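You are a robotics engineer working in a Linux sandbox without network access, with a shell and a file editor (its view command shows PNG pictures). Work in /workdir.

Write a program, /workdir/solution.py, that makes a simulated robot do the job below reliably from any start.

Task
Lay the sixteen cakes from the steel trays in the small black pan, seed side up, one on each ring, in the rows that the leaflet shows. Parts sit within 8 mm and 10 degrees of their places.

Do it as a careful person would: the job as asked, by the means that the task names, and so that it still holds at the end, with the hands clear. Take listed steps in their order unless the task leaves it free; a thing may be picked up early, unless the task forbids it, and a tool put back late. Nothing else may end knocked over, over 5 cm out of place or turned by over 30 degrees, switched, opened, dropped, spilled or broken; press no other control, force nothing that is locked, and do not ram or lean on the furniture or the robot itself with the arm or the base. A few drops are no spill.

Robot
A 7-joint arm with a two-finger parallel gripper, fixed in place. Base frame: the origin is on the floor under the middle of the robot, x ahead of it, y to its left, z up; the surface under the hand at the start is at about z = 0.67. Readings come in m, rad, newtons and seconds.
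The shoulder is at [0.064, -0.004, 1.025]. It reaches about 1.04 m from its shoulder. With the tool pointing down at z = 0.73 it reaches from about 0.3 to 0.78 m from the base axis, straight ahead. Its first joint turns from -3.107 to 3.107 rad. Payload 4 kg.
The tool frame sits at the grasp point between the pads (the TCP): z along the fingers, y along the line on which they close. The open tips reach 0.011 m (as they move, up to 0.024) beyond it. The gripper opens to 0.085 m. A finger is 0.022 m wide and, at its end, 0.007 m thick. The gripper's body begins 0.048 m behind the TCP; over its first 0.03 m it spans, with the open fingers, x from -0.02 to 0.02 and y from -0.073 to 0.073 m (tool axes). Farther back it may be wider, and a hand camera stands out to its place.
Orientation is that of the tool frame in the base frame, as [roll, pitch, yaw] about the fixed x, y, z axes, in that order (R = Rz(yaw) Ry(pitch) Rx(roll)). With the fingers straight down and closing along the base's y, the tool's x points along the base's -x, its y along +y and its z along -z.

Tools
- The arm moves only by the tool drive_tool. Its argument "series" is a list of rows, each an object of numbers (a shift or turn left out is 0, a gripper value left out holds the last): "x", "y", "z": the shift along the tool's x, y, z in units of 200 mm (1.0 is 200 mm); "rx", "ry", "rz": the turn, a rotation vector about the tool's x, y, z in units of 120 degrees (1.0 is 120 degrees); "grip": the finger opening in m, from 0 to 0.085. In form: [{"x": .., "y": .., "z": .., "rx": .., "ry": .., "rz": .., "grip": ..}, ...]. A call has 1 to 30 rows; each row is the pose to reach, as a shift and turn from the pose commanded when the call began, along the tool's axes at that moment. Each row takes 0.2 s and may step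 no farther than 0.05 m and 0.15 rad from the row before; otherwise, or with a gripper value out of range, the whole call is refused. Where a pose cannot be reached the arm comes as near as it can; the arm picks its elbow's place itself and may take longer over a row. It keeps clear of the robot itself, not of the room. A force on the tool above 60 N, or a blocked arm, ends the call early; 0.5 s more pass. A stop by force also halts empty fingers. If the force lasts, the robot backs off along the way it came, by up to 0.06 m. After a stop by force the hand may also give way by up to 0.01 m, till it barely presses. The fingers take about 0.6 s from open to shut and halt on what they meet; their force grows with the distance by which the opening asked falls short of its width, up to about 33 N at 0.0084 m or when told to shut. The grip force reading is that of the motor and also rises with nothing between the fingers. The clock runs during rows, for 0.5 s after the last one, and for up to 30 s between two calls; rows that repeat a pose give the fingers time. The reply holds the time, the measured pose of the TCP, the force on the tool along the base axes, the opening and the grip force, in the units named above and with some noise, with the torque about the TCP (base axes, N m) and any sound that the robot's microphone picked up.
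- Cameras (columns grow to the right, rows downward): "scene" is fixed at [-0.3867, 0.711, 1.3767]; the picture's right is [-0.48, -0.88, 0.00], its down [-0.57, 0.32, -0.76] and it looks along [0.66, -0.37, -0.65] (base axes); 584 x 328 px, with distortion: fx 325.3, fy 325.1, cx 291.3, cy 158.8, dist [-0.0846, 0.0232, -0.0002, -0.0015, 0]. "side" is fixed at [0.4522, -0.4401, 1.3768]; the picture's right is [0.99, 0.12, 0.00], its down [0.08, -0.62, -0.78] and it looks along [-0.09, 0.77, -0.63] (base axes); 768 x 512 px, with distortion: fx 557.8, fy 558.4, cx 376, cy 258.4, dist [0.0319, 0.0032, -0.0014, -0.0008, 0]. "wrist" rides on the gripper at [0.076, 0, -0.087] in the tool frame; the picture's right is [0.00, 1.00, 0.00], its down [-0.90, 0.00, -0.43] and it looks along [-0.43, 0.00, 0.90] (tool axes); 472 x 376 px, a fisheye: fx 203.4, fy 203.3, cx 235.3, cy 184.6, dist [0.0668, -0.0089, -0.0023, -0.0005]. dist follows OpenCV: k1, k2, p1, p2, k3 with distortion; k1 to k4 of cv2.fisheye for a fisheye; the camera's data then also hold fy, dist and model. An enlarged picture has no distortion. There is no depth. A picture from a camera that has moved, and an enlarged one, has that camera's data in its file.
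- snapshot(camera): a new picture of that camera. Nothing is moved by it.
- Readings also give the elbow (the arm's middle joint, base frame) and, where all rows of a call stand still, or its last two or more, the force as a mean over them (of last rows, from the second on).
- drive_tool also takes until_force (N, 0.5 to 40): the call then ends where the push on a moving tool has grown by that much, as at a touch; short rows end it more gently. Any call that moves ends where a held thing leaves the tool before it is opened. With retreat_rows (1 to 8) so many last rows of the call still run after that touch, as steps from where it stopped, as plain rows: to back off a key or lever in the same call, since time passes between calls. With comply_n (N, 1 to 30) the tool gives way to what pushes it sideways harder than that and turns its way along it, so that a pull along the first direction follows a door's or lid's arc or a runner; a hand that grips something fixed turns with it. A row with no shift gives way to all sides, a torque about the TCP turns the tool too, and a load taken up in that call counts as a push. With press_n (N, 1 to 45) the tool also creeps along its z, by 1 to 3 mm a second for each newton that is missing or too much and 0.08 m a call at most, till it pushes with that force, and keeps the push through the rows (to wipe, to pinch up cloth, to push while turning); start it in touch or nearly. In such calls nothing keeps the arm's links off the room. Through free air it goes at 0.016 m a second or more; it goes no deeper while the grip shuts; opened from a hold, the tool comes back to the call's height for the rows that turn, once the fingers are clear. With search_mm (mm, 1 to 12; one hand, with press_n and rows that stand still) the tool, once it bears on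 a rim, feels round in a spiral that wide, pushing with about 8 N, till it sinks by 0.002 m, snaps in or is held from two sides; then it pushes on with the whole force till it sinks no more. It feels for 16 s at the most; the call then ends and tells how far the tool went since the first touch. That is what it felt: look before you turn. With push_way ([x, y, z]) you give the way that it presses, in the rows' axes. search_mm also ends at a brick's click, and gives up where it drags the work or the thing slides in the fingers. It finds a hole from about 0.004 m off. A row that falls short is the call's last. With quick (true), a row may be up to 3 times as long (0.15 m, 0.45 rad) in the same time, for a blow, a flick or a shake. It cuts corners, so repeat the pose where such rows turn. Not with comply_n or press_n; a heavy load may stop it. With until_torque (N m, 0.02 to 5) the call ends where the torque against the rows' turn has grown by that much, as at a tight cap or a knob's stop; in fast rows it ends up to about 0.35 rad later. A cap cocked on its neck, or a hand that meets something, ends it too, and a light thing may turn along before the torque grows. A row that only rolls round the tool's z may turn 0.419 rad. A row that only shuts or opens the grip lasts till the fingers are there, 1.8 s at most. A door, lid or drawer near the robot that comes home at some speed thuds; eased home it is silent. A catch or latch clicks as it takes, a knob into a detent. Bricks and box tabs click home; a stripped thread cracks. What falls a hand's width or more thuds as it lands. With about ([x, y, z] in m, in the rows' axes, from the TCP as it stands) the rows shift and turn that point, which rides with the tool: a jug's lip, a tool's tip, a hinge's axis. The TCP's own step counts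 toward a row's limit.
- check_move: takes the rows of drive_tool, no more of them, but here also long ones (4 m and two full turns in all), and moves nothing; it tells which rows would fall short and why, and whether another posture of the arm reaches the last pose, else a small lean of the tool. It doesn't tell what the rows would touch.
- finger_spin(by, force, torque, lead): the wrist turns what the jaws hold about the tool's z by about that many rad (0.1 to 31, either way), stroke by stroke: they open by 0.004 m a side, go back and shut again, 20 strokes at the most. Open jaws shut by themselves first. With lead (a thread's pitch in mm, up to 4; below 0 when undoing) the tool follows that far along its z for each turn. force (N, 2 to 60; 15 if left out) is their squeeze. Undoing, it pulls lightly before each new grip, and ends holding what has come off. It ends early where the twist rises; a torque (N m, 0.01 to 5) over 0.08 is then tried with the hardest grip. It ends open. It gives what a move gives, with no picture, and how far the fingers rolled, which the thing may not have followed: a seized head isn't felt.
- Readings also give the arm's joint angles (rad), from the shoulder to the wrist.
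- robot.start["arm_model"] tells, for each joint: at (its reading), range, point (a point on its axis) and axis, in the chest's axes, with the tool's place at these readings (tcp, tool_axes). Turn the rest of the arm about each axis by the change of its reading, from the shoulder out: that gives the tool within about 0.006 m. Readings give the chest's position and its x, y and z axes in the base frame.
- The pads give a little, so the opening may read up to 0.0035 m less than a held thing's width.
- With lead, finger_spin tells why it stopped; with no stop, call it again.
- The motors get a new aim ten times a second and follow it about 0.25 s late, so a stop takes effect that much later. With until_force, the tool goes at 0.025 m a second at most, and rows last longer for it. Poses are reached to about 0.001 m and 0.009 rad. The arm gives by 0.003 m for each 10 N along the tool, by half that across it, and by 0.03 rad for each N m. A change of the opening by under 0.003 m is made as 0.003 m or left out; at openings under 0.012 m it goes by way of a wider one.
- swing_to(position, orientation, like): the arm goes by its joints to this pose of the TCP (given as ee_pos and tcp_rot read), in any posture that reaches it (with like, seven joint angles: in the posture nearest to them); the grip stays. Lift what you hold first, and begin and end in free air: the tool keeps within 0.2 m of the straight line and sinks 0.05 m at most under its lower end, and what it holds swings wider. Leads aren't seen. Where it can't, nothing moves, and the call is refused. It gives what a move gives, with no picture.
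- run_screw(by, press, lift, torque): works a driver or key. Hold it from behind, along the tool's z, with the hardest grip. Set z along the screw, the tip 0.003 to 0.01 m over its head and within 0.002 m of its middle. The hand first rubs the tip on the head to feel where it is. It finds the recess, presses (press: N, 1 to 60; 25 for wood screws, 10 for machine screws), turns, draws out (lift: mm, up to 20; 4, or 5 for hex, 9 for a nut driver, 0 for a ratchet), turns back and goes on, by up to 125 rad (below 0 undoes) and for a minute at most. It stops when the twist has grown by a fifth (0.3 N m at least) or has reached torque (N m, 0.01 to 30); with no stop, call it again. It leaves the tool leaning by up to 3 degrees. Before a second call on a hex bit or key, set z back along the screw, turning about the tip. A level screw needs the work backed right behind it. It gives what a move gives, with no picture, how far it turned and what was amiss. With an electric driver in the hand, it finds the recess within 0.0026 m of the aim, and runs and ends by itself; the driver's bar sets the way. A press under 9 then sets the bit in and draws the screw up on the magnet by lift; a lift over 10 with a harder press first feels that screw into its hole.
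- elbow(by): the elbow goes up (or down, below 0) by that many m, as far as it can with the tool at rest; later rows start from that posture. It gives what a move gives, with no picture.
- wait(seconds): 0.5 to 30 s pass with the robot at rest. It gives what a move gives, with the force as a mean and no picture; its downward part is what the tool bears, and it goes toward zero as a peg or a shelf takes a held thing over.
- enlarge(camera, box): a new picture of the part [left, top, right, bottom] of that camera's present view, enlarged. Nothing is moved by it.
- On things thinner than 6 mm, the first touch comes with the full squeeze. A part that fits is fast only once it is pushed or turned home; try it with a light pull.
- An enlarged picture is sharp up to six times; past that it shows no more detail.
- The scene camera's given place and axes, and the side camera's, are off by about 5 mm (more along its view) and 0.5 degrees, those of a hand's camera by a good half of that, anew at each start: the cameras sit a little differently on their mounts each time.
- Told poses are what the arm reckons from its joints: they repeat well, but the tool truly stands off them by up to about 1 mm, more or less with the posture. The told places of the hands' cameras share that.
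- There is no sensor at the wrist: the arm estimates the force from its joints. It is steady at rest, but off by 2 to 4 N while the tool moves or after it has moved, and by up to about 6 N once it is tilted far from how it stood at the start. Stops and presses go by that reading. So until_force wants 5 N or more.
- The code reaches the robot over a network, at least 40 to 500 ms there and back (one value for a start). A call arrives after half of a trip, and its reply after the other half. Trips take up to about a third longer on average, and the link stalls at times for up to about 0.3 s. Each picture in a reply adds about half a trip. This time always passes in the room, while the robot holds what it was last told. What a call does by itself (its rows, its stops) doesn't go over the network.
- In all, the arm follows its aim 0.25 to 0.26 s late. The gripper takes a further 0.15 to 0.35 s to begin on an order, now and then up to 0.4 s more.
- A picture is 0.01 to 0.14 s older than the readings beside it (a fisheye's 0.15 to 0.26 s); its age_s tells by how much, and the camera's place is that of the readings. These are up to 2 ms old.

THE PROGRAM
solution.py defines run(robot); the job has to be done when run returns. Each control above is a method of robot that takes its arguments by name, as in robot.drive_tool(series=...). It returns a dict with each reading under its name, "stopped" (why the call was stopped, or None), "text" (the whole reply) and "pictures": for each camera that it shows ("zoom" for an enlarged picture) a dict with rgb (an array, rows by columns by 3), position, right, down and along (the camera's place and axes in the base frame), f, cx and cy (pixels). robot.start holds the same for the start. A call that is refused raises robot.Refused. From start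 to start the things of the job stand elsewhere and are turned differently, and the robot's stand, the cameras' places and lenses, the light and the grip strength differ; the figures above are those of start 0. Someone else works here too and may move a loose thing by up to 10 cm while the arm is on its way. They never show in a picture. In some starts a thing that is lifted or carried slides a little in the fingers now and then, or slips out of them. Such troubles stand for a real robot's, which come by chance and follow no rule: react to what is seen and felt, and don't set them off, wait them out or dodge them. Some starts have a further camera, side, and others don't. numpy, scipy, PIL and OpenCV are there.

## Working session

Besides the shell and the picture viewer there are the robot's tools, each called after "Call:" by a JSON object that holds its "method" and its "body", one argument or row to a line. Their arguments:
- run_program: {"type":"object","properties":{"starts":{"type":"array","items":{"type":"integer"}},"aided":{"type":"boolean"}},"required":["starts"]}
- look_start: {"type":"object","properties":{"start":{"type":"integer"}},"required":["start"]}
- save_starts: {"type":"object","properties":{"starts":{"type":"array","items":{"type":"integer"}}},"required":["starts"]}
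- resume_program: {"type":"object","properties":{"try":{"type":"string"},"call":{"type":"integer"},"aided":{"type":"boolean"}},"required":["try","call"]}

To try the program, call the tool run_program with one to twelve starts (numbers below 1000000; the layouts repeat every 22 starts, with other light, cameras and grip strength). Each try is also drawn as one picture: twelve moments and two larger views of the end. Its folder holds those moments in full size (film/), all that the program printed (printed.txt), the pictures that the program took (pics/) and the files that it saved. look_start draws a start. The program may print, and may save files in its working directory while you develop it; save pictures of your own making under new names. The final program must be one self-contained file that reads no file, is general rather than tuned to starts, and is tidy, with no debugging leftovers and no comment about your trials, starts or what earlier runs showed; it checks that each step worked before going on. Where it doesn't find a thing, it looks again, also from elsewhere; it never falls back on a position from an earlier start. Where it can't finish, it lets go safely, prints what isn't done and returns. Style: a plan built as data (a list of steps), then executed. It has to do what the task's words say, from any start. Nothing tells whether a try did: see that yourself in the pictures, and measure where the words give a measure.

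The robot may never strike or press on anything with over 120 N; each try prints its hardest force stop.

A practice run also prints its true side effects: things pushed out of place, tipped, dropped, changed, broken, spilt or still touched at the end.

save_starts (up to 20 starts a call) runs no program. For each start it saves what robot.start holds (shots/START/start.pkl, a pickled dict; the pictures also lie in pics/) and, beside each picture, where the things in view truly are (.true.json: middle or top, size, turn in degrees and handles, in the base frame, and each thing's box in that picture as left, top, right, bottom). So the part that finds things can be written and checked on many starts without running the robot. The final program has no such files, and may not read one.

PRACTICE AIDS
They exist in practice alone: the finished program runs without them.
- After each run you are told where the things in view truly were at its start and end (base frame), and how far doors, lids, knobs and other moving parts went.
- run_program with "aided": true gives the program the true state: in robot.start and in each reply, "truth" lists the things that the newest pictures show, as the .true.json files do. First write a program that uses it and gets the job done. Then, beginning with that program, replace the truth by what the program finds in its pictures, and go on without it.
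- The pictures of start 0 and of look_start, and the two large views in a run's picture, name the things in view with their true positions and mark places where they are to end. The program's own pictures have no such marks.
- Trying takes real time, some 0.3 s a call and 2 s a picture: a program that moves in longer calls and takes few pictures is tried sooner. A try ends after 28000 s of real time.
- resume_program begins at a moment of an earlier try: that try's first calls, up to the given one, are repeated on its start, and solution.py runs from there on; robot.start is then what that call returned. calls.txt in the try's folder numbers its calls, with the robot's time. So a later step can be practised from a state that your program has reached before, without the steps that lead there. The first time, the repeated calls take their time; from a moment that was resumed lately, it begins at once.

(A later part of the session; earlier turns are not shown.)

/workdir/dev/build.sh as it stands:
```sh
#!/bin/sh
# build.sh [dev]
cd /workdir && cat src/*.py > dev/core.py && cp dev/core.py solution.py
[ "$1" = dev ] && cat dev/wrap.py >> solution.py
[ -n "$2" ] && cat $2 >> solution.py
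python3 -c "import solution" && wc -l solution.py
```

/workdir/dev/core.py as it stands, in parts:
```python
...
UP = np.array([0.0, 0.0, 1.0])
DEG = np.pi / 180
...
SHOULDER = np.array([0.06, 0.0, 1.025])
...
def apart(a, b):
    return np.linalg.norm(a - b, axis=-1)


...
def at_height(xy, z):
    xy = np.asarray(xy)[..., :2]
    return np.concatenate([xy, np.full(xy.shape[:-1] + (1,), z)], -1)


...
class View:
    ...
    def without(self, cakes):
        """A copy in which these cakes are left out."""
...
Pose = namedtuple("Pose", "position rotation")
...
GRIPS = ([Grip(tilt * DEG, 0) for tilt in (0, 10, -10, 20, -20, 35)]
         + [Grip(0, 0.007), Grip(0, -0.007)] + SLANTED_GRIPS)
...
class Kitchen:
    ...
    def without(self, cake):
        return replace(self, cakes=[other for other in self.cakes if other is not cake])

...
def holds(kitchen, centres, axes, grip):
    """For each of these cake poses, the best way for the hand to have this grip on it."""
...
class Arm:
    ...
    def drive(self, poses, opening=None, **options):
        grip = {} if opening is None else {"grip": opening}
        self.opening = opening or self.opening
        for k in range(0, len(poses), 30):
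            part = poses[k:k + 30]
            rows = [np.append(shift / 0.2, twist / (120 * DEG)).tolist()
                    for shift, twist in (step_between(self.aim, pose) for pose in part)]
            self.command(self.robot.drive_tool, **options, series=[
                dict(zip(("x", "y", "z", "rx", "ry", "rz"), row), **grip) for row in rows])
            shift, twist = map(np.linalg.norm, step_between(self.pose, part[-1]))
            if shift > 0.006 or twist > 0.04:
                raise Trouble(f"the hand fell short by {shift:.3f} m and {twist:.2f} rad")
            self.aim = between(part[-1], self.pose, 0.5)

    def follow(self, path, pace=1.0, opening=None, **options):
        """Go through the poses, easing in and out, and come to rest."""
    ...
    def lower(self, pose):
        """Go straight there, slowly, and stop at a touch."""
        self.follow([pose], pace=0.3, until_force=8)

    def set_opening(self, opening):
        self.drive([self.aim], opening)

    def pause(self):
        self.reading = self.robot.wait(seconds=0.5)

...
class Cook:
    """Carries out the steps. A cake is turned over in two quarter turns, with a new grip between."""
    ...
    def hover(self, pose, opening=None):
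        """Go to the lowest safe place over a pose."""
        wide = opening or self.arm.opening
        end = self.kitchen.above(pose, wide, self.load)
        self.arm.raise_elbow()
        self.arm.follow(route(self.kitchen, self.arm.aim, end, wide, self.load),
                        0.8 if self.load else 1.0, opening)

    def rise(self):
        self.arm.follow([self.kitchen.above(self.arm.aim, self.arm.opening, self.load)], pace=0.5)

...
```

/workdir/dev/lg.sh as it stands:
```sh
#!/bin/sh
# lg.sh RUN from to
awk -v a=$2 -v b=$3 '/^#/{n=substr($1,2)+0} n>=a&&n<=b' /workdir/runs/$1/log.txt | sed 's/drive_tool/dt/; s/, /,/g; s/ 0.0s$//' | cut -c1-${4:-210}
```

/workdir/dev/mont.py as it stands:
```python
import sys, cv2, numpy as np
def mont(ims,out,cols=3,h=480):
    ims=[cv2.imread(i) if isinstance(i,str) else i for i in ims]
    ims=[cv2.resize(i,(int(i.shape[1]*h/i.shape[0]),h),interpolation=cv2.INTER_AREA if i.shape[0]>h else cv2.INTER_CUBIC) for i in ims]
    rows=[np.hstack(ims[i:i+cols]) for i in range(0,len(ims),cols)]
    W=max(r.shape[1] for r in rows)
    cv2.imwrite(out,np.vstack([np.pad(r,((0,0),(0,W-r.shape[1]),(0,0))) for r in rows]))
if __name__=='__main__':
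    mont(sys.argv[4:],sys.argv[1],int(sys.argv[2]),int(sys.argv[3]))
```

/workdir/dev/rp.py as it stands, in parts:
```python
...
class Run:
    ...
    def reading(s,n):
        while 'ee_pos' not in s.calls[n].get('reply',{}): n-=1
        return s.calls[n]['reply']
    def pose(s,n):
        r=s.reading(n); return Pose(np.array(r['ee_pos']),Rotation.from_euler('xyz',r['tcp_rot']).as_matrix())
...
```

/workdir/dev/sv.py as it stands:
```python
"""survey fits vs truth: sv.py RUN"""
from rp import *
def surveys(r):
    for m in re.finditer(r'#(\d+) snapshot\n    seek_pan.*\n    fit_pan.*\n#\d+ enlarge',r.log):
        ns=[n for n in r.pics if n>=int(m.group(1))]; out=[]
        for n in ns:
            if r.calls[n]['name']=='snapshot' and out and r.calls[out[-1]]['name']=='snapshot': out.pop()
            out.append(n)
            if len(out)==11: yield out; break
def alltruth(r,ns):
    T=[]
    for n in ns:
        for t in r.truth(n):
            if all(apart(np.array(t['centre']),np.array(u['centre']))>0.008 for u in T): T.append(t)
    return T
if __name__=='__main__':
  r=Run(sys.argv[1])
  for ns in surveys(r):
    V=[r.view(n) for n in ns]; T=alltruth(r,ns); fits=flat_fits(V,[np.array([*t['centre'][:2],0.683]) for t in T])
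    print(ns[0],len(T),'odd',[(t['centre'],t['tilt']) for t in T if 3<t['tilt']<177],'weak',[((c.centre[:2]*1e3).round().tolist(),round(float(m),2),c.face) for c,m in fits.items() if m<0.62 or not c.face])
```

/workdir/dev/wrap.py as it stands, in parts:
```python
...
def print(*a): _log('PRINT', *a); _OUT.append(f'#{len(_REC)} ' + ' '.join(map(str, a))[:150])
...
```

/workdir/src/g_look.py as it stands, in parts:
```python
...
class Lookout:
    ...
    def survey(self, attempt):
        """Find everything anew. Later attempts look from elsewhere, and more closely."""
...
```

```bash
cd /workdir; for r in 013_start1 013_start2 013_start19; do echo == $r; grep -B2 -A3 "^#.*left the tool" runs/$r/log.txt | grep '^#\|^--' | sed -E 's/drive_tool/dt/; s/, /,/g; s/ q \[[^]]*\]//; s/ F \[[^]]*\]//; s/: the held.*//; s/\[[-0-9.]*,[-0-9.]*,/z/; s/ t [0-9.]*//; s/stopped in row/STOP/' | tr '\n' ' ' | sed 's/-- /\n/g; s/  */ /g' | head -14; echo; done
```

```text
== 013_start1
#145 dt 1 z0.6981] o 0.0424 gf 12.8 #146 wait 0 z0.6964] o 0.0489 gf 1.9 #147 dt 6 z0.7008] o 0.0489 gf 2.0 STOP 1 #148 dt 4 z0.6995] o 0.0489 gf 1.7 #149 dt 1 z0.6997] o 0.0596 gf 0.1 
#170 dt 1 z0.6975] o 0.0461 gf 25.4 #171 wait 0 z0.6966] o 0.0489 gf 1.8 #172 dt 6 z0.7019] o 0.0489 gf 1.8 STOP 1 #173 dt 4 z0.6986] o 0.0489 gf 1.3 #174 dt 1 z0.6986] o 0.0592 gf 0.2 
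#195 dt 1 z0.6977] o 0.0476 gf 4.9 #196 wait 0 z0.697] o 0.0491 gf 1.3 #197 dt 6 z0.7019] o 0.0491 gf 1.4 STOP 1 #198 dt 4 z0.6986] o 0.0491 gf 1.1 #199 dt 1 z0.6986] o 0.0592 gf 0.1 
#320 dt 1 z0.6994] o 0.0484 gf 16.6 #321 wait 0 z0.6985] o 0.0489 gf 1.6 #322 dt 6 z0.7021] o 0.0489 gf 1.7 STOP 1 #323 dt 4 z0.7004] o 0.0489 gf 1.0 #324 dt 1 z0.7004] o 0.0596 gf 0.0 
#346 dt 1 z0.6998] o 0.0472 gf 12.7 #347 wait 0 z0.6989] o 0.0489 gf 2.1 #348 dt 6 z0.7038] o 0.0489 gf 1.6 STOP 1 #349 dt 4 z0.7006] o 0.0489 gf 1.9 #350 dt 1 z0.7005] o 0.0596 gf 0.1 
#372 dt 1 z0.7002] o 0.0468 gf 16.3 #373 wait 0 z0.6991] o 0.0489 gf 2.3 #374 dt 6 z0.7042] o 0.0484 gf 1.5 STOP 1 #375 dt 4 z0.7013] o 0.0484 gf 1.2 #376 dt 1 z0.7015] o 0.0596 gf 0.0 
#492 dt 7 z0.6978] o 0.0664 gf 0.1 #493 dt 1 z0.6982] o 0.0489 gf 2.1 STOP 1 #494 wait 0 z0.6982] o 0.0484 gf 1.5 #495 dt 6 z0.7457] o 0.0484 gf 1.8 #496 dt 19 z0.7565] o 0.0484 gf 1.5 
#544 dt 7 z0.6979] o 0.0664 gf 0.1 #545 dt 1 z0.698] o 0.0519 gf 0.0 STOP 1 #546 wait 0 z0.6983] o 0.0489 gf 2.1 #547 dt 6 z0.7452] o 0.0489 gf 2.6 #548 elbow 0 z0.7453] o 0.0489 gf 2.4 
#590 dt 1 z0.6971] o 0.0491 gf 1.9 #591 wait 0 z0.6972] o 0.0489 gf 2.4 #592 dt 6 z0.7018] o 0.0489 gf 2.3 STOP 1 #593 dt 4 z0.6975] o 0.0489 gf 1.7 #594 dt 1 z0.698] o 0.0596 gf 0.1 
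#614 dt 7 z0.6975] o 0.0664 gf 0.1 #615 dt 1 z0.6976] o 0.0489 gf 2.2 STOP 1 #616 wait 0 z0.6976] o 0.0489 gf 2.3 #617 dt 6 z0.745] o 0.0489 gf 2.0 #618 dt 10 z0.7453] o 0.0489 gf 2.1 
#651 dt 1 z0.7007] o 0.0428 gf 14.5 #652 wait 0 z0.6992] o 0.0489 gf 2.0 #653 dt 6 z0.7045] o 0.0489 gf 1.4 STOP 1 #654 dt 4 z0.7015] o 0.0489 gf 1.6 #655 dt 1 z0.7018] o 0.0596 gf 0.0 
#678 wait 0 z0.6996] o 0.058 gf 0.0 #679 wait 0 z0.6996] o 0.0491 gf 1.3 #680 dt 6 z0.7041] o 0.0491 gf 1.2 STOP 1 #681 dt 4 z0.7018] o 0.0491 gf 1.1 #682 dt 1 z0.7018] o 0.0592 gf 0.0 
== 013_start2
#47 dt 7 z0.6967] o 0.067 gf 0.1 #48 dt 1 z0.696] o 0.0507 gf 0.0 STOP 1 #49 wait 0 z0.6963] o 0.0492 gf 6.5 #50 wait 0 z0.6962] o 0.0488 gf 1.8 #51 dt 6 z0.7435] o 0.0488 gf 1.3 
#61 dt 1 z0.6976] o 0.0492 gf 2.5 #62 wait 0 z0.6975] o 0.0492 gf 1.4 #63 dt 6 z0.7443] o 0.0462 gf 29.7 STOP 6 #64 wait 0 z0.7444] o 0.0481 gf 0.0 #65 wait 0 z0.7443] o 0.0481 gf 0.1 
#114 dt 1 z0.6968] o 0.0488 gf 1.4 #115 wait 0 z0.697] o 0.0488 gf 1.4 #116 dt 6 z0.702] o 0.0488 gf 1.0 STOP 1 #117 dt 4 z0.6981] o 0.0488 gf 1.4 #118 dt 1 z0.6982] o 0.0596 gf 0.1 
#144 dt 7 z0.696] o 0.0488 gf 1.5 STOP 7 #145 dt 13 z0.7453] o 0.0488 gf 1.1 #146 snapshot 
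#182 dt 7 z0.6967] o 0.067 gf 0.1 #183 dt 1 z0.6974] o 0.0488 gf 1.9 STOP 1 #184 wait 0 z0.6974] o 0.0488 gf 1.7 #185 dt 6 z0.7445] o 0.0488 gf 1.6 #186 dt 14 z0.7444] o 0.0488 gf 1.7 
#194 dt 7 z0.6962] o 0.0662 gf 0.0 #195 dt 1 z0.697] o 0.0485 gf 1.6 STOP 1 #196 wait 0 z0.697] o 0.0485 gf 1.1 #197 dt 6 z0.7444] o 0.0485 gf 1.2 #198 dt 11 z0.7446] o 0.0485 gf 0.9 
#254 dt 7 z0.6981] o 0.0662 gf 0.1 #255 dt 1 z0.6977] o 0.0488 gf 2.2 STOP 1 #256 wait 0 z0.6977] o 0.0485 gf 1.7 #257 dt 6 z0.7454] o 0.0485 gf 1.5 #258 dt 14 z0.7454] o 0.0485 gf 1.6 
#315 snapshot #316 dt 7 z0.6978] o 0.0488 gf 1.0 STOP 7 #317 elbow 0 z0.6978] o 0.0488 gf 1.4 #318 dt 30 z0.7595] o 0.0488 gf 1.8 #319 dt 7 z0.7563] o 0.0488 gf 2.0 
#427 snapshot #428 dt 7 z0.6985] o 0.0485 gf 1.7 STOP 7 #429 elbow 0 z0.6984] o 0.0485 gf 1.2 #430 dt 21 z0.7589] o 0.0485 gf 1.0 #431 snapshot 
#519 snapshot #520 dt 10 z0.7507] o 0.0485 gf 2.5 STOP 5 #521 elbow 0 z0.7504] o 0.0485 gf 1.6 #522 dt 20 z0.7916] o 0.0485 gf 1.8 #523 snapshot 
== 013_start19
#33 dt 1 z0.6973] o 0.0456 gf 16.7 #34 wait 0 z0.6966] o 0.0479 gf 4.0 #35 dt 6 z0.7206] o 0.0479 gf 0.1 STOP 3 #36 wait 0 z0.7206] o 0.0479 gf 0.0 #37 wait 0 z0.7206] o 0.0479 gf 0.0 
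#87 dt 1 z0.6983] o 0.0473 gf 19.6 #88 wait 0 z0.6967] o 0.0496 gf 2.5 #89 dt 6 z0.7417] o 0.0479 gf 0.0 STOP 5 #90 wait 0 z0.7415] o 0.0479 gf 0.0 #91 wait 0 z0.7416] o 0.0479 gf 0.1 
#127 dt 1 z0.6991] o 0.0468 gf 19.4 #128 wait 0 z0.6982] o 0.0484 gf 4.5 #129 dt 6 z0.7183] o 0.0476 gf 0.0 STOP 3 #130 wait 0 z0.7185] o 0.0476 gf 0.1 #131 wait 0 z0.7186] o 0.0476 gf 0.0 
#157 dt 7 z0.6964] o 0.0664 gf 0.0 #158 dt 1 z0.6968] o 0.0501 gf 4.1 STOP 1 #159 wait 0 z0.6971] o 0.0484 gf 3.3 #160 dt 6 z0.7443] o 0.0484 gf 2.5 #161 dt 14 z0.7449] o 0.0484 gf 2.6 
#170 dt 1 z0.6992] o 0.0456 gf 17.4 #171 wait 0 z0.6978] o 0.0484 gf 4.0 #172 dt 6 z0.7113] o 0.0484 gf 0.2 STOP 2 #173 wait 0 z0.7114] o 0.0484 gf 0.1 #174 wait 0 z0.7113] o 0.0484 gf 0.0 
#198 dt 7 z0.6982] o 0.0664 gf 0.0 #199 dt 1 z0.6984] o 0.0496 gf 1.8 STOP 1 #200 wait 0 z0.6978] o 0.0496 gf 1.8 #201 dt 6 z0.7441] o 0.0484 gf 0.0 STOP 5 #202 wait 0 z0.7437] o 0.0484 gf 0.1 #203 wait 0 z0.7437] o 0.0484 gf 0.0 
```

```bash
cd /workdir/dev; cat > gp.py <<'E'
"""each grip in a run: offsets of true cake in tool frame after each call"""
from rp import *
r=Run(sys.argv[1]); lim=int(sys.argv[2]) if len(sys.argv)>2 else 99
for n,c in enumerate(r.calls):
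    if c and c['name']=='drive_tool' and c['args']['series'][-1].get('grip',1)<0.0525 and lim>0:
        lim-=1; P=r.pose(n); s='#%d tilt%d '%(n,np.arcsin(P.rotation[2,0])/DEG); last=None
        for k in range(n-1,min(n+9,len(r.calls))):
            d=r.calls[k].get('reply',{})
            if k>n and 'series' in r.calls[k]['args'] and r.calls[k]['args']['series'][-1].get('grip',0)>0.0525: break
            if 'ee_pos' not in d or r.calls[k]['name']=='elbow': continue
            P=r.pose(k); T=d.get('truth') or []
            t=min(T,key=lambda t:apart(np.array(t['centre']),P.position)) if T else None
            o=np.round((np.array(t['centre'])-P.position)@P.rotation*1e3).astype(int) if t else None
            s+='| %s z%.1f o%.1f f%.1f%s %s '%(r.calls[k]['name'][0],P.position[2]*1e3-600,d['opening']*1e3,d['grasp_force'],'!' if d['stopped'] else '',('%d,%d,%d/%d'%(*o,t['tilt'])) if t and np.abs(o).max()<90 else '')
            if k>n+1 and d['grasp_force']<0.3: break
        print(s)
E
python3 gp.py 013_start19; echo; python3 gp.py 010_start19 5; echo; python3 gp.py 013_start2 8; cat ../runs/011_start3/printed.txt ../runs/011_start58/printed.txt | cut -c1-250
```

```text
#33 tilt0 | d z96.5 o66.1 f0.1 0,-1,14/0 | d z97.3 o45.6 f16.7 0,0,14/0 | w z96.6 o47.9 f4.0 0,0,14/0 | d z120.6 o47.9 f0.1! 0,0,38/0 
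#63 tilt0 | d z96.7 o66.1 f0.1 0,0,14/0 | d z98.1 o44.0 f13.3 0,0,15/0 | w z96.7 o48.7 f4.7 1,-1,14/0 | d z145.5 o48.4 f3.5 1,0,14/0 | d z143.5 o48.4 f2.9 1,0,13/0 | d z97.4 o48.4 f2.6 1,0,13/0 
#75 tilt0 | d z97.3 o66.1 f0.1 0,0,14/0 | d z98.1 o49.3 f3.2 0,0,15/0 | w z98.2 o48.7 f3.2 0,0,15/0 | d z145.4 o48.7 f2.3 0,0,15/0 | d z146.6 o48.7 f2.3 0,0,16/1 | d z98.5 o48.7 f2.7 0,0,16/0 
#87 tilt0 | d z97.1 o66.4 f0.0 1,0,14/0 | d z98.3 o47.3 f19.6 1,-1,15/0 | w z96.7 o49.6 f2.5 2,0,13/0 | d z141.7 o47.9 f0.0! 2,0,59/0 
#127 tilt0 | d z98.2 o66.1 f0.1 0,0,15/0 | d z99.1 o46.8 f19.4 0,0,16/0 | w z98.2 o48.4 f4.5 1,-1,15/0 | d z118.3 o47.6 f0.0! 1,0,35/0 
#158 tilt0 | d z96.4 o66.4 f0.0 1,1,13/0 | d z96.8 o50.1 f4.1! 1,0,14/0 | w z97.1 o48.4 f3.3 1,0,14/0 | d z144.3 o48.4 f2.5 1,0,14/0 | d z144.9 o48.4 f2.6 0,0,14/0 | d z97.4 o48.4 f2.9 0,0,14/0 
#170 tilt-9 | d z98.1 o66.1 f0.0 0,0,15/0 | d z99.2 o45.6 f17.4 0,0,16/0 | w z97.8 o48.4 f4.0 -1,0,15/0 | d z111.3 o48.4 f0.2! 1,1,29/0 
#199 tilt-10 | d z98.2 o66.4 f0.0 1,0,15/0 | d z98.4 o49.6 f1.8! 1,0,15/0 | w z97.8 o49.6 f1.8 1,0,15/0 | d z144.1 o48.4 f0.0! 9,0,60/0 
#228 tilt-10 | d z98.2 o66.4 f0.0 49,-51,7/0 | d z98.5 o48.4 f0.1 49,-51,7/0 | w z98.4 o48.4 f0.0 49,-51,7/0 | w z98.4 o48.4 f0.1 49,-51,7/0 
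#514 tilt-22 | d z108.0 o66.4 f0.1 -6,-1,30/0 | d z108.2 o48.4 f0.1 -6,-1,30/0 | w z108.1 o48.4 f0.0 -6,-1,30/0 | w z108.2 o48.4 f0.1 -6,-1,30/0 

#45 tilt0 | d z97.2 o66.1 f0.1 0,0,14/0 | d z96.9 o55.2 f0.1! 0,0,14/0 
#301 tilt-22 | d z110.1 o66.1 f0.0 -9,-2,33/0 | d z110.2 o45.1 f0.0 -9,-2,33/0 

#36 tilt0 | d z95.5 o65.9 f0.2 -1,1,13/0 | d z97.0 o48.8 f2.2 0,1,14/0 | w z97.0 o48.8 f1.8 0,1,14/0 | d z144.4 o48.8 f1.9 -1,1,14/0 | d z143.5 o48.8 f1.8 0,0,14/0 | d z97.0 o48.8 f1.3 0,0,14/0 
#48 tilt0 | d z96.7 o67.0 f0.1 -1,1,14/0 | d z96.0 o50.7 f0.0! 0,0,13/0 | w z96.3 o49.2 f6.5 0,0,13/0 | w z96.2 o48.8 f1.8 -1,0,13/0 | d z143.5 o48.8 f1.3 -1,0,13/0 | d z144.1 o48.8 f2.1 -1,0,13/0 | d z95.8 o48.8 f1.4 -1,0,13/0 
#61 tilt0 | d z96.9 o66.2 f0.0 0,1,14/0 | d z97.6 o49.2 f2.5 -1,0,15/0 | w z97.5 o49.2 f1.4 -1,0,15/0 | d z144.3 o46.2 f29.7! 0,0,18/1 | w z144.4 o48.1 f0.0 1,0,61/0 
#90 tilt0 | d z96.8 o65.9 f0.1 0,0,14/0 | d z97.3 o48.5 f1.6 0,0,14/0 | w z97.2 o48.5 f0.6 0,0,14/0 | d z144.9 o48.5 f0.6 0,0,14/0 | d z143.9 o48.5 f0.7 0,0,14/0 | d z97.0 o48.5 f0.8 0,1,14/0 
#102 tilt-19 | d z99.2 o66.2 f0.0 4,1,16/0 | d z99.7 o48.8 f1.9 4,0,16/0 | w z99.7 o48.8 f1.7 4,0,16/0 | d z147.0 o48.8 f1.7 3,0,17/0 | d z147.8 o48.8 f1.6 4,0,17/0 | d z100.0 o48.8 f1.0 3,1,17/0 
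#114 tilt0 | d z97.8 o67.0 f0.1 1,3,15/0 | d z96.8 o48.8 f1.4 1,0,14/0 | w z97.0 o48.8 f1.4 1,1,14/0 | d z102.0 o48.8 f1.0! 1,0,14/0 | d z98.1 o48.8 f1.4 1,0,14/0 
#139 tilt0 | d z97.1 o66.2 f0.1 0,1,14/0 | d z97.3 o48.8 f1.6 1,0,14/0 | w z97.3 o48.8 f1.8 1,0,14/0 | d z144.8 o48.8 f1.6 1,1,15/0 | d z144.5 o48.8 f1.1 1,1,15/1 | d z96.0 o48.8 f1.5! 0,0,13/0 | d z145.3 o48.8 f1.1 0,1,13/0 | d z97.5 o48.8 f0.8 0,0,12/0 
#171 tilt0 | d z96.3 o66.2 f0.1 1,1,13/0 | d z97.1 o48.8 f1.7 1,0,14/0 | w z97.1 o48.8 f1.6 1,0,14/0 | d z145.1 o48.8 f0.7 0,0,14/0 | d z144.4 o48.8 f0.9 0,0,14/0 | d z96.0 o48.8 f1.5 1,0,13/0 
(45, 45) 52.2(0.79) 51.1(0.75) 468/4.3 460/2.1 472/4.3 464/5.2 468/4.4 476/10.4! 468/5.0 468/4.1 472/4.4 464/5.0 468/4.4 464/4.6 464/3.7 464/4.1
(55, 52, 49, 46, 46) 52.2(0.75) 52.5(0.75) 476/1.5! 464/2.5 464/3.0 464/2.8 464/3.2 464/2.4 464/2.9 464/3.4 464/3.3 464/2.8 464/2.9 464/3.3 464/2.7 464/2.8
(54, 51, 48, 48) 54.9(0.65) 54.9(0.66) 480/2.8 480/3.3 480/2.6 484/1.8 484/2.2 484/2.6 484/2.1 484/2.2 484/2.3 484/2.0 484/2.3 484/2.2 484/1.9 484/2.4
(48, 48) 51.7(0.80) 52.2(0.80) 428/14.7 488/2.2 491/1.7! 488/2.3 491/2.0 484/2.2 488/2.3 488/1.6 488/2.4 508/9.7! 484/1.6 488/1.9! 476/3.1 491/1.0!
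(55.5, 52.5, 49.5, 49.5) 53.5(0.75) 54.1(0.75) 491/2.3 449/16.7 491/2.2 497/1.5 504/1.1 508/3.3! 501/1.4! 449/16.2 501/1.1 524/0.0! 491/2.5 491/2.6 497/1.9 497/2.1
(50, 50) 52.5(0.73) 54.9(0.74) 508/1.1 504/1.1! 508/1.2 497/1.9 508/0.9! 501/2.2 504/2.1 508/1.1 512/0.2! 595/1.8! 456/17.8 508/1.0 512/0.6! 536/0.2!
(57, 53.5, 50.3, 47, 47) 51.9(0.77) 53.5(0.78) 476/3.6 472/3.6 476/4.2 472/3.3 476/3.3 484/2.7 476/3.8 476/2.9 472/4.1 476/3.7 472/4.1 480/2.7 472/4.1 472/3.4
 | calls 274 cpu 13
(45, 45) 53.3(0.75) 50.4(0.77) 469/4.7 458/5.9 458/5.8 469/4.0! 458/2.8 458/2.9 451/4.1 458/2.9 458/3.3 458/2.2! 455/2.4 451/3.7 458/3.4 465/3.9!
(55, 52, 49, 46, 46) 53.0(0.66) 52.2(0.68) 476/2.3! 455/5.0 473/2.4! 455/5.0 455/4.2 473/2.4! 473/2.1! 473/2.7! 465/3.4 455/4.8 473/2.1! 455/4.7 455/5.1 476/2.6!
(54, 51, 48, 48) 53.5(0.76) 52.7(0.77) 476/3.9 476/4.1 476/3.6 476/4.2 476/3.5 476/3.7 476/3.5 476/4.1 486/1.9 486/2.9 476/3.1 483/1.2! 476/3.1 476/2.4
(48, 48) 53.3(0.75) 53.8(0.74) 486/3.6! 430/16.3 486/2.1 479/2.5 486/2.8 479/2.1 483/2.4 493/1.7! 486/2.2 479/2.9 483/2.5 493/2.3! 483/2.4 486/2.4
(55.5, 52.5, 49.5, 49.5) 54.1(0.73) 51.4(0.74) 500/1.3 493/2.1 493/1.8 493/2.0 493/2.4 493/1.6 493/1.9 493/2.4 493/2.0 483/2.6 497/1.0 500/0.9 493/1.8 493/1.5
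(50, 50) 54.1(0.74) 54.6(0.74) 504/1.4 486/2.7 500/1.4 504/0.5 508/0.2! 493/1.9 504/1.4 504/0.0! 500/1.3 504/1.2 504/0.0! 504/0.2! 504/0.2! 500/1.3
(57, 53.5, 50.3, 47, 47) 52.7(0.78) 51.1(0.78) 473/4.0 479/2.1! 469/3.9 483/1.8! 483/0.7! 483/0.9! 469/3.6 483/0.9! 483/1.5! 483/1.6! 483/2.3 469/3.5 483/1.5! 469/4.1
 | calls 274 cpu 13
```

```bash
cd /workdir/dev; cat > x3.py <<'E'

def _run(robot):
    global _CAP; _CAP = 5000
    cook = Cook(robot); k = cook.kitchen; arm = cook.arm; cook.lookout.survey(0)
    cakes = sorted(k.cakes, key=lambda c: apart(c.centre, SHOULDER)); f = open('x.txt', 'w')
    S = lambda: '%.0f/%.1f%s' % (arm.reading['opening'] * 1e4, arm.reading['grasp_force'], '!' if arm.reading['stopped'] else '')
    def go(pose, pace):
        out = ''
        for _ in range(3):
            try: arm.follow([pose], pace); return out + S()
            except Trouble: out += '(%.0f)' % ((arm.pose.position[2] - 0.697) * 1e3)
        return out
    for grip, cake in zip((48, 46, 47, 49.5), cakes):
        hold = holds(k.without(cake), cake.centre[None], UP[None], GRIPS[0])[0]; res = []
        cook.hover(Pose(hold.centre - hold.rotation @ hold.offset, hold.rotation), hold.opening)
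        for i in range(9):
            T = robot.snapshot(camera='wrist')['truth']; t = min(T, key=lambda t: apart(np.array(t['centre']), cake.centre))
            if 3 < t['tilt'] < 177 or apart(np.array(t['centre']), cake.centre) > 0.012: res.append('lost'); break
            cake.centre = at_height(t['centre'], 0.683)
            pose = Pose(cake.centre - hold.rotation @ hold.offset, hold.rotation)
            go(pose, 0.3)
            with suppress(Trouble): arm.set_opening(grip / 1e3)
            out = [S()]; arm.pause(); out.append(S())
            up = Pose(pose.position + 0.047 * UP, pose.rotation)
            out.append(go(up, 0.5)); arm.pause(); out.append(S())
            if arm.reading['grasp_force'] > 0.3: out.append(go(pose, 0.3))
            else: out.append('SLIP')
            with suppress(Trouble): arm.set_opening(0.066)
            go(up, 0.5); res.append('>'.join(out))
        _bi.print(grip, '  '.join(res), file=f)
    f.close()
E
./build.sh dev dev/x3.py
```

```text
1503 solution.py
```

Call:
{"method": "run_program", "body": {
  "starts": [19],
  "aided": true
}}

```text
start 19: the program ran to its end; ended at 508 s after 354 calls; force stops 0; side effects: none; picture: runs/014_start19/film.png
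truly, at the start (base frame, m): red stamped cake middle [0.64, -0.038, 0.683], turned -89.0 degrees; red stamped cake middle [0.263, -0.506, 0.683], turned 109.0 degrees; red stamped cake middle [0.294, -0.659, 0.683], turned -172.0 degrees; red stamped cake middle [0.793, -0.079, 0.683], turned -100.0 degrees; black sesame cake middle [0.306, -0.56, 0.683], turned 64.0 degrees; black sesame cake middle [0.593, 0.008, 0.683], turned -125.0 degrees; black sesame cake middle [0.337, -0.711, 0.683], turned 131.0 degrees; black sesame cake middle [0.745, -0.031, 0.683], turned 66.0 degrees; golden sesame cake middle [0.648, 0.064, 0.683], turned 135.0 degrees; golden sesame cake middle [0.25, -0.61, 0.683], turned 121.0 degrees; golden sesame cake middle [0.739, -0.133, 0.683], turned -77.0 degrees; golden sesame cake middle [0.396, -0.661, 0.683], turned -81.0 degrees; golden sesame cake middle [0.203, -0.556, 0.683], turned -143.0 degrees; golden sesame cake middle [0.698, 0.016, 0.683], turned 8.0 degrees; golden sesame cake middle [0.352, -0.61, 0.683], turned 122.0 degrees; golden sesame cake middle [0.691, -0.087, 0.683], turned -45.0 degrees
truly, at the end (base frame, m): red stamped cake middle [0.64, -0.037, 0.683], turned -84.0 degrees; red stamped cake middle [0.289, -0.508, 0.683], turned 106.0 degrees; red stamped cake middle [0.294, -0.659, 0.683], turned -172.0 degrees; red stamped cake middle [0.793, -0.079, 0.683], turned -100.0 degrees; black sesame cake middle [0.306, -0.56, 0.683], turned 64.0 degrees; black sesame cake middle [0.595, 0.004, 0.683], turned -129.0 degrees; black sesame cake middle [0.337, -0.711, 0.683], turned 131.0 degrees; black sesame cake middle [0.745, -0.031, 0.683], turned 66.0 degrees; golden sesame cake middle [0.648, 0.064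, 0.683], turned 135.0 degrees; golden sesame cake middle [0.25, -0.61, 0.683], turned 121.0 degrees; golden sesame cake middle [0.739, -0.133, 0.683], turned -77.0 degrees; golden sesame cake middle [0.396, -0.661, 0.683], turned -81.0 degrees; golden sesame cake middle [0.207, -0.554, 0.683], turned -147.0 degrees; golden sesame cake middle [0.698, 0.016, 0.683], turned 8.0 degrees; golden sesame cake middle [0.352, -0.61, 0.683], turned 122.0 degrees; golden sesame cake middle [0.691, -0.087, 0.683], turned -45.0 degrees
 | calls 354 cpu 8
```

```bash
cd /workdir; cat runs/014_start19/x.txt
```

```text
48 479/5.4>496/1.8>(46)484/0.1>484/0.1>SLIP  440/13.9>496/1.4>(46)479/0.1>479/0.0>SLIP  487/3.2>484/2.4>484/2.6>484/2.4>484/2.8  448/15.1>473/20.8>(12)484/0.1>484/0.1>SLIP  496/2.9!>504/5.4>487/1.3>487/1.7>487/2.2  487/2.8>487/2.2>487/1.3>487/2.3>487/2.0  487/2.6>487/2.0>487/1.8>487/2.5>(-0)487/1.7  445/14.3>493/1.7>(4)493/1.8>493/1.2>568/2.4  445/13.9>484/3.7>479/2.0>479/2.6>479/2.3
46 473/4.7>473/4.3>473/3.8>473/3.9>473/4.6  476/3.7>476/3.3>476/3.4>476/3.3>476/3.7  459/5.9>459/5.0>456/5.5>456/5.0>456/5.2  437/17.2>465/5.7>(37)473/0.0>473/0.2>SLIP  456/17.2>487/9.3>(47)459/0.1>459/0.1>SLIP  468/4.4>428/15.5>(5)473/3.2>473/3.4>473/3.6  476/3.8>476/3.3>476/3.2>476/3.4>476/3.3  501/7.3!>445/18.7>479/0.1>456/0.1>SLIP  lost
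47 440/16.5>479/5.3>(47)476/0.0>476/0.0>SLIP  448/17.5>476/6.0>(25)473/0.0>473/0.0>SLIP  479/3.5>479/3.5>479/3.8>479/3.8>479/3.7  484/3.4>484/3.6>484/3.0>484/3.4>484/3.6  479/3.8>504/1.0>(47)468/0.0>468/0.0>SLIP  487/3.4>487/3.6>484/3.2>484/2.4>484/3.1  468/18.1>479/6.2>(37)468/0.1>468/0.1>SLIP  476/8.4>487/1.9>(46)465/0.0>465/0.1>SLIP  448/16.5>473/9.1>(13)473/0.1>473/0.0>SLIP
49.5 496/3.1>493/2.4>493/1.9>493/2.0>493/2.5  501/2.3>501/1.7>501/1.5>501/1.1>(-0)501/1.7  504/1.4!>504/1.9>504/1.4>504/1.5>504/1.3  496/1.9>496/1.2>496/2.2>496/1.5>496/1.6  501/1.3>504/0.9>501/1.4>501/0.8>(-0)501/1.2  496/1.7>496/1.4>496/1.7>496/1.4>496/1.5  504/1.2>504/1.8>501/1.0>501/1.1>(0)501/0.8  493/2.1>493/1.9>493/1.4>493/2.3>493/2.0  501/1.6>501/1.5>496/1.2>496/1.7>496/1.1
```

```bash
cd /workdir/dev
cat > x4.py <<'E'

def _run(robot):
    global _CAP; _CAP = 5000
    cook = Cook(robot); k = cook.kitchen; arm = cook.arm; cook.lookout.survey(0)
    cakes = sorted(k.cakes, key=lambda c: apart(c.centre, SHOULDER)); f = open('x.txt', 'w')
    S = lambda: '%.0f/%.1f%s' % (arm.reading['opening'] * 1e4, arm.reading['grasp_force'], '!' if arm.reading['stopped'] else '')
    V = [(49.5,), (53, 49.5), (52.2, 49), (51.2, 48), (50.5,)]; res = {v: [] for v in V}
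    for cake in cakes[:5]:
        hold = holds(k.without(cake), cake.centre[None], UP[None], GRIPS[0])[0]
        pose = Pose(cake.centre - hold.rotation @ hold.offset, hold.rotation)
        cook.hover(pose, hold.opening); arm.lower(pose)
        for v in V * 2:
            for g in v:
                with suppress(Trouble): arm.set_opening(g / 1e3)
            out = [S()]
            with suppress(Trouble): arm.drive([Pose(pose.position + 0.0003 * i * UP, pose.rotation) for i in range(1, 13)])
            out.append(S())
            with suppress(Trouble): arm.drive([pose], 0.066)
            if arm.reading['stopped']:
                with suppress(Trouble): arm.drive([pose], 0.066)
            res[v].append('>'.join(out))
        cook.rise()
    for v in V: _bi.print(v, ' '.join(res[v]), file=f)
    f.close()
E
./build.sh dev dev/x4.py
```

```text
1496 solution.py
```

Call:
{"method": "run_program", "body": {
  "starts": [2,3,19],
  "aided": true
}}

```text
start 2: the program ran to its end; ended at 394 s after 227 calls; force stops 0; side effects: none; picture: runs/015_start2/film.png
truly, at the start (base frame, m): red stamped cake middle [0.198, 0.584, 0.683], turned 1.0 degrees; red stamped cake middle [0.588, 0.095, 0.683], turned -150.0 degrees; red stamped cake middle [0.731, 0.156, 0.683], turned -70.0 degrees; red stamped cake middle [0.24, 0.737, 0.683], turned -10.0 degrees; black sesame cake middle [0.632, 0.148, 0.683], turned 165.0 degrees; black sesame cake middle [0.151, 0.538, 0.683], turned -35.0 degrees; black sesame cake middle [0.774, 0.209, 0.683], turned -127.0 degrees; black sesame cake middle [0.192, 0.689, 0.683], turned 156.0 degrees; golden sesame cake middle [0.095, 0.593, 0.683], turned -135.0 degrees; golden sesame cake middle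 [0.692, 0.103, 0.683], turned -138.0 degrees; golden sesame cake middle [0.293, 0.683, 0.683], turned 12.0 degrees; golden sesame cake middle [0.713, 0.257, 0.683], turned 20.0 degrees; golden sesame cake middle [0.649, 0.047, 0.683], turned -42.0 degrees; golden sesame cake middle [0.144, 0.642, 0.683], turned 97.0 degrees; golden sesame cake middle [0.672, 0.203, 0.683], turned -137.0 degrees; golden sesame cake middle [0.247, 0.635, 0.683], turned 44.0 degrees
truly, at the end (base frame, m): red stamped cake middle [0.198, 0.584, 0.683], turned 1.0 degrees; red stamped cake middle [0.587, 0.095, 0.683], turned -153.0 degrees; red stamped cake middle [0.731, 0.156, 0.683], turned -70.0 degrees; red stamped cake middle [0.24, 0.738, 0.683], turned -10.0 degrees; black sesame cake middle [0.632, 0.149, 0.683], turned 161.0 degrees; black sesame cake middle [0.151, 0.538, 0.683], turned -39.0 degrees; black sesame cake middle [0.774, 0.209, 0.683], turned -127.0 degrees; black sesame cake middle [0.192, 0.689, 0.683], turned 156.0 degrees; golden sesame cake middle [0.095, 0.595, 0.683], turned -139.0 degrees; golden sesame cake middle [0.692, 0.103, 0.683], turned -138.0 degrees; golden sesame cake middle [0.293, 0.683, 0.683], turned 12.0 degrees; golden sesame cake middle [0.713, 0.257, 0.683], turned 20.0 degrees; golden sesame cake middle [0.651, 0.047, 0.683], turned -44.0 degrees; golden sesame cake middle [0.144, 0.642, 0.683], turned 97.0 degrees; golden sesame cake middle [0.672, 0.203, 0.683], turned -137.0 degrees; golden sesame cake middle [0.247, 0.636, 0.683], turned 44.0 degrees
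 | calls 227 cpu 8

start 3: the program ran to its end; ended at 451 s after 227 calls; force stops 0; side effects: none; picture: runs/015_start3/film.png
truly, at the start (base frame, m): red stamped cake middle [0.118, 0.641, 0.683], turned 1.0 degrees; red stamped cake middle [0.543, 0.163, 0.683], turned -144.0 degrees; red stamped cake middle [0.68, 0.238, 0.683], turned -65.0 degrees; red stamped cake middle [0.159, 0.795, 0.683], turned -10.0 degrees; black sesame cake middle [0.581, 0.22, 0.683], turned 171.0 degrees; black sesame cake middle [0.071, 0.594, 0.683], turned -35.0 degrees; black sesame cake middle [0.717, 0.294, 0.683], turned -122.0 degrees; black sesame cake middle [0.111, 0.746, 0.683], turned 156.0 degrees; golden sesame cake middle [0.015, 0.649, 0.683], turned -135.0 degrees; golden sesame cake middle [0.646, 0.181, 0.683], turned -132.0 degrees; golden sesame cake middle [0.213, 0.74, 0.683], turned 13.0 degrees; golden sesame cake middle [0.652, 0.336, 0.683], turned 26.0 degrees; golden sesame cake middle [0.608, 0.121, 0.683], turned -36.0 degrees; golden sesame cake middle [0.063, 0.699, 0.683], turned 98.0 degrees; golden sesame cake middle [0.616, 0.278, 0.683], turned -132.0 degrees; golden sesame cake middle [0.166, 0.693, 0.683], turned 45.0 degrees
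truly, at the end (base frame, m): red stamped cake middle [0.118, 0.641, 0.683], turned 1.0 degrees; red stamped cake middle [0.543, 0.162, 0.683], turned -145.0 degrees; red stamped cake middle [0.68, 0.238, 0.683], turned -65.0 degrees; red stamped cake middle [0.159, 0.795, 0.683], turned -10.0 degrees; black sesame cake middle [0.582, 0.22, 0.683], turned 172.0 degrees; black sesame cake middle [0.072, 0.595, 0.683], turned -39.0 degrees; black sesame cake middle [0.717, 0.294, 0.683], turned -122.0 degrees; black sesame cake middle [0.111, 0.746, 0.683], turned 156.0 degrees; golden sesame cake middle [0.015, 0.649, 0.683], turned -135.0 degrees; golden sesame cake middle [0.651, 0.184, 0.683], turned -132.0 degrees; golden sesame cake middle [0.213, 0.74, 0.683], turned 13.0 degrees; golden sesame cake middle [0.652, 0.336, 0.683], turned 26.0 degrees; golden sesame cake middle [0.61, 0.119, 0.683], turned -41.0 degrees; golden sesame cake middle [0.063, 0.699, 0.683], turned 98.0 degrees; golden sesame cake middle [0.616, 0.278, 0.683], turned -132.0 degrees; golden sesame cake middle [0.166, 0.693, 0.683], turned 45.0 degrees
 | calls 227 cpu 8

start 19: the program ran to its end; ended at 381 s after 224 calls; force stops 0; side effects: none; picture: runs/015_start19/film.png
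truly, at the start (base frame, m): red stamped cake middle [0.64, -0.038, 0.683], turned -89.0 degrees; red stamped cake middle [0.263, -0.506, 0.683], turned 109.0 degrees; red stamped cake middle [0.294, -0.659, 0.683], turned -172.0 degrees; red stamped cake middle [0.793, -0.079, 0.683], turned -100.0 degrees; black sesame cake middle [0.306, -0.56, 0.683], turned 64.0 degrees; black sesame cake middle [0.593, 0.008, 0.683], turned -125.0 degrees; black sesame cake middle [0.337, -0.711, 0.683], turned 131.0 degrees; black sesame cake middle [0.745, -0.031, 0.683], turned 66.0 degrees; golden sesame cake middle [0.648, 0.064, 0.683], turned 135.0 degrees; golden sesame cake middle [0.25, -0.61, 0.683], turned 121.0 degrees; golden sesame cake middle [0.739, -0.133, 0.683], turned -77.0 degrees; golden sesame cake middle [0.396, -0.661, 0.683], turned -81.0 degrees; golden sesame cake middle [0.203, -0.556, 0.683], turned -143.0 degrees; golden sesame cake middle [0.698, 0.016, 0.683], turned 8.0 degrees; golden sesame cake middle [0.352, -0.61, 0.683], turned 122.0 degrees; golden sesame cake middle [0.691, -0.087, 0.683], turned -45.0 degrees
truly, at the end (base frame, m): red stamped cake middle [0.642, -0.038, 0.683], turned -84.0 degrees; red stamped cake middle [0.263, -0.507, 0.683], turned 106.0 degrees; red stamped cake middle [0.294, -0.659, 0.683], turned -172.0 degrees; red stamped cake middle [0.793, -0.079, 0.683], turned -100.0 degrees; black sesame cake middle [0.306, -0.56, 0.683], turned 64.0 degrees; black sesame cake middle [0.594, 0.008, 0.683], turned -124.0 degrees; black sesame cake middle [0.337, -0.711, 0.683], turned 131.0 degrees; black sesame cake middle [0.745, -0.031, 0.683], turned 66.0 degrees; golden sesame cake middle [0.649, 0.064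, 0.683], turned 135.0 degrees; golden sesame cake middle [0.25, -0.61, 0.683], turned 121.0 degrees; golden sesame cake middle [0.739, -0.133, 0.683], turned -77.0 degrees; golden sesame cake middle [0.396, -0.661, 0.683], turned -81.0 degrees; golden sesame cake middle [0.203, -0.556, 0.683], turned -142.0 degrees; golden sesame cake middle [0.698, 0.016, 0.683], turned 8.0 degrees; golden sesame cake middle [0.352, -0.61, 0.683], turned 122.0 degrees; golden sesame cake middle [0.691, -0.087, 0.683], turned -45.0 degrees
 | calls 224 cpu 7
```

```bash
cd /workdir; cat runs/015_start{2,3,19}/x.txt
```

```text
(49.5,) 496/1.3>496/0.9 500/0.8>500/0.9 496/1.3>496/1.0 500/1.1>500/0.7 500/1.2>496/1.3 496/1.5!>496/0.8 503/1.8>503/1.7 500/1.1>500/1.1 500/1.1>500/0.4 596/0.1!>500/1.4
(53, 49.5) 500/1.5>500/1.0 485/1.9>485/1.3 500/0.8>500/0.4 477/3.7>507/3.6! 500/1.5>500/0.6! 500/1.0>496/1.2 433/11.9>500/1.0! 477/4.1>592/2.0! 474/3.0>503/4.4! 474/4.2>592/0.0!
(52.2, 49) 492/1.1>492/1.0 496/1.0>496/0.9 492/2.2>492/1.2 496/1.3>503/0.2! 496/1.5>496/0.6 492/1.2>492/1.3 492/1.1>492/1.9 433/13.2>503/0.3! 492/2.0>492/1.0 492/0.9>492/1.4
(51.2, 48) 488/1.0>488/1.4 481/1.6>481/1.2 488/1.7>488/1.1 485/1.7>485/1.6 481/2.0>481/2.1 488/1.7>488/1.4 488/1.9>488/1.9 488/1.6>488/1.2 488/1.4>488/1.1 488/1.7>488/1.4
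(50.5,) 507/1.1>507/0.9 511/0.5>511/0.7 507/0.7>507/0.2 503/0.7>503/0.8 492/1.5>488/1.5 507/0.6>507/0.2 507/0.4>507/0.5 507/0.9>507/0.6 511/1.3>511/0.9 507/0.9>507/0.8
(49.5,) 501/2.1>501/2.2 520/0.1!>501/1.5 480/26.9>508/1.2! 491/8.4>508/0.4! 497/1.3>497/1.0 491/3.1>488/1.6 501/1.7>501/1.1 524/0.1!>497/1.1 504/2.3>449/17.4! 484/14.3>501/0.6!
(53, 49.5) 504/1.8>504/1.1 504/1.2>504/1.6 501/1.9>501/2.1 432/10.6>501/1.1! 501/0.8>501/0.4 476/4.3>504/2.8! 468/23.9>504/1.0! 501/1.3>501/0.0 504/1.5>504/1.2 445/15.0>501/1.5!
(52.2, 49) 491/2.9>491/2.2 491/1.5>491/2.0 488/2.8>488/2.2 491/1.7>491/1.4 497/2.1>497/1.5 497/1.8>497/1.1 488/2.2>488/1.6 491/1.7>491/1.3 491/2.7>491/2.2 491/2.1>488/1.8
(51.2, 48) 484/3.1>484/2.5 491/2.8>491/2.1 480/3.0>480/2.3 484/2.6>480/2.4 484/2.5>484/2.1 484/2.6>484/2.7 480/2.9>480/2.3 445/20.7>488/1.4! 480/3.5>480/2.7 491/2.9!>488/2.1
(50.5,) 476/22.7>512/1.6! 512/1.2>512/0.5 512/0.8>512/1.1 516/1.6>516/0.8 491/1.7>491/1.8 504/0.4>504/1.5 508/0.3>508/0.9 508/1.2>508/1.1 512/1.2>512/1.1 512/1.0>508/1.4
(49.5,) 501/1.8>501/0.4 501/1.4>501/0.9 504/1.9>501/1.3 501/1.4>496/1.2 504/1.5>501/1.0 493/1.6>493/1.0 496/1.9>496/1.6 504/1.7>501/0.6 504/2.2>504/1.6 496/1.8>493/2.2
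(53, 49.5) 487/10.2>507/0.8! 496/2.5>493/1.6 496/2.1>496/1.5 496/2.2>493/1.4 496/1.9>496/1.2! 496/2.1>496/0.9 501/1.0>501/1.0 496/2.5>493/1.7 445/9.3>507/1.3! 501/1.7>501/1.5
(52.2, 49) 493/1.7>493/2.2 493/2.2>493/1.2 445/11.0>496/0.9! 479/0.0>496/1.7! 493/2.0>487/1.5 487/7.5>501/0.5! 468/18.0>501/0.9! 440/11.7>504/1.1! 501/1.6!>501/1.7 493/0.0>501/2.4!
(51.2, 48) 496/2.3!>496/1.9! 493/1.0!>493/1.8 493/1.7!>493/1.9 431/11.5>496/2.2! 440/12.8>493/1.7! 493/2.1!>577/0.1! 448/15.3>496/1.4! 493/1.5!>493/1.7 493/2.1>493/2.5 476/20.4>496/2.2!
(50.5,) 507/1.2>507/0.9 512/0.1!>515/0.6 507/0.1!>512/0.6 507/1.3>507/0.8 507/0.3!>507/0.8 512/0.4>512/1.0 507/0.5!>507/0.6 507/0.0!>515/1.3 459/12.9>512/0.5! 512/1.2>507/1.1
```

```bash
cd /workdir/dev; ./lg.sh 013_start19 222 262 330 | grep -v '^#.* \(dt\|elbow\|wait\)' | grep -v 'seek_\|fit_pan\|face_marks'; grep -n flat_fits ../runs/013_start19/log.txt | sed -n 7p | sed 's/, /,/g'; python3 ex.py 013_start19 12
```

```text
#222 snapshot
#223 enlarge
#224 enlarge
    flat_fits [([336.8,-710.7],'0.78','black'),([396.2,-661.2],'0.76','plain'),([793.7,-80.3],'0.76','red'),([738.5,-133.9],'0.73','golden'),([351.5,-609.9],'0.71','golden'),([293.7,-658.2],'0.71','red'),([745.0,-31.8],'0.68','plain'),([495.9,-371.8],'0.67','red'),([592.9,8.4],'0.64','plain'),([556.3,-312.7],'0.63','red'),([250.
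    make_plan (16,[('lay_on_ring','golden',13),('lay_on_ring','black',6),('lay_on_ring','golden',10),('lay_on_ring','golden',8),('lay_on_ring','golden',14),('lay_on_ring','golden',12),('lay_on_ring','red',0),('lay_on_ring','red',3),('lay_on_ring','black',7),('stand_on_edge','plain',None),('set_down_flat','plain',None),('stand_on
    plan_move [('0.4',[738.5,-133.9,683.0],'tilt -10','rel 106',0.066),('0.0',[415.4,-172.2,683.0],'tilt -10','rel 1',0.066)] 0.2s
#226 snapshot
    fit_resting ([738.9,-135.0,683.0],'moved',[0.4,-1.1,0.0],[0.0,0.0,1.0],'match 0.65')
PRINT lay_on_ring failed: there is no cake between the fingers
#238 snapshot
    read_rows ([690.5,-373.6],'-48.4',['red','black','golden','golden']) 0.3s
#240 snapshot
#241 enlarge
#242 enlarge
#243 enlarge
#244 enlarge
#246 snapshot
#247 enlarge
#248 enlarge
#250 snapshot
#251 enlarge
#252 enlarge
    flat_fits [([338.3,-710.5],'0.81','black'),([397.2,-660.3],'0.77','plain'),([556.5,-312.8],'0.76','red'),([745.0,-32.1],'0.76','plain'),([793.6,-80.1],'0.75','red'),([495.8,-372.0],'0.74','red'),([295.1,-658.6],'0.72','red'),([682.8,-90.5],'0.72','golden'),([306.0,-558.9],'0.71','black'),([250.1,-609.3],'0.71','plain'),([592
#254 snapshot
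#255 enlarge
#258 snapshot
#259 enlarge
#261 snapshot
#262 enlarge
    cakes_near [([336.6,-710.5,683.0],[0.0,0.0,1.0]),([293.1,-659.7,690.3],[-0.38,-0.45,0.81]),([393.2,-662.5,710.1],[0.08,-0.7,0.71])] 7.8s
343:    flat_fits [([338.3,-710.5],'0.81','black'),([397.2,-660.3],'0.77','plain'),([556.5,-312.8],'0.76','red'),([745.0,-32.1],'0.76','plain'),([793.6,-80.1],'0.75','red'),([495.8,-372.0],'0.74','red'),([295.1,-658.6],'0.72','red'),([682.8,-90.5],'0.72','golden'),([306.0,-558.9],'0.71','black'),([250.1,-609.3],'0.71','plain'),([592.7,8.5],'0.70','plain'),([352.1,-609.2],'0.69','golden'),([697.9,16.0],'0.67','golden'),([202.9,-555.7],'0.62','golden'),([462.9,-219.6],'0.58','golden'),([648.2,64.0],'0.55','golden'),([632.0,-243.6],'0.25','plain'),([474.8,-400.1],'0.23','plain'),([426.8,-448.6],'0.20','plain')] 1.8s
[115, 119, 122] | T[648  64 683] tilt 0 flat 0.58 (0.65 0.43 0.63) free 0.59 2deg 
[255, 259, 262] | T[ 337 -711  683] tilt 0 flat 0.73 (0.70 0.72 0.71) free 0.75 5deg | G[ 293 -660  690] 36deg 0.52 (0.55 0.51 0.41)| G[ 393 -662  710] 45deg 0.39 (0.27 0.51 0.34)
[266, 270, 273] | T[ 396 -661  683] tilt 180 flat 0.74 (0.63 0.71 0.76) free 0.75 5deg | G[ 352 -610  686] 18deg 0.71 (0.59 0.73 0.67)
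[278, 282, 285] | T[745 -31 683] tilt 180 flat 0.73 (0.71 0.65 0.77) free 0.74 2deg | G[792 -79 691] 19deg 0.56 (0.53 0.65 0.42)| G[699  14 690] 34deg 0.50 (0.53 0.51 0.37)
[289, 293, 296] | T[793 -79 683] tilt 0 flat 0.77 (0.75 0.72 0.71) free 0.78 7deg 
[300, 304, 307] | T[ 294 -659  683] tilt 0 flat 0.69 (0.65 0.66 0.69) free 0.70 1deg 
[312, 316, 319] | T[683 -90 683] tilt 0 flat 0.71 (0.76 0.62 0.66) free 0.71 3deg 
[323, 327, 330] | T[ 306 -560  683] tilt 0 flat 0.70 (0.63 0.73 0.60) free 0.73 5deg 
[334, 338, 341] | T[ 250 -610  683] tilt 180 flat 0.67 (0.62 0.69 0.61) free 0.68 2deg | G[ 201 -560  697] 52deg 0.42 (0.51 0.43 0.28)
[346, 350, 353] | T[593   8 683] tilt 180 flat 0.66 (0.73 0.59 0.74) free 0.68 10deg 
[357, 361, 364] | T[ 352 -610  683] tilt 0 flat 0.74 (0.60 0.71 0.76) free 0.74 5deg 
[369, 373, 376] | T[698  16 683] tilt 0 flat 0.66 (0.70 0.58 0.65) free 0.69 11deg | G[653  57 694] 54deg 0.42 (0.66 0.25 0.30)
```

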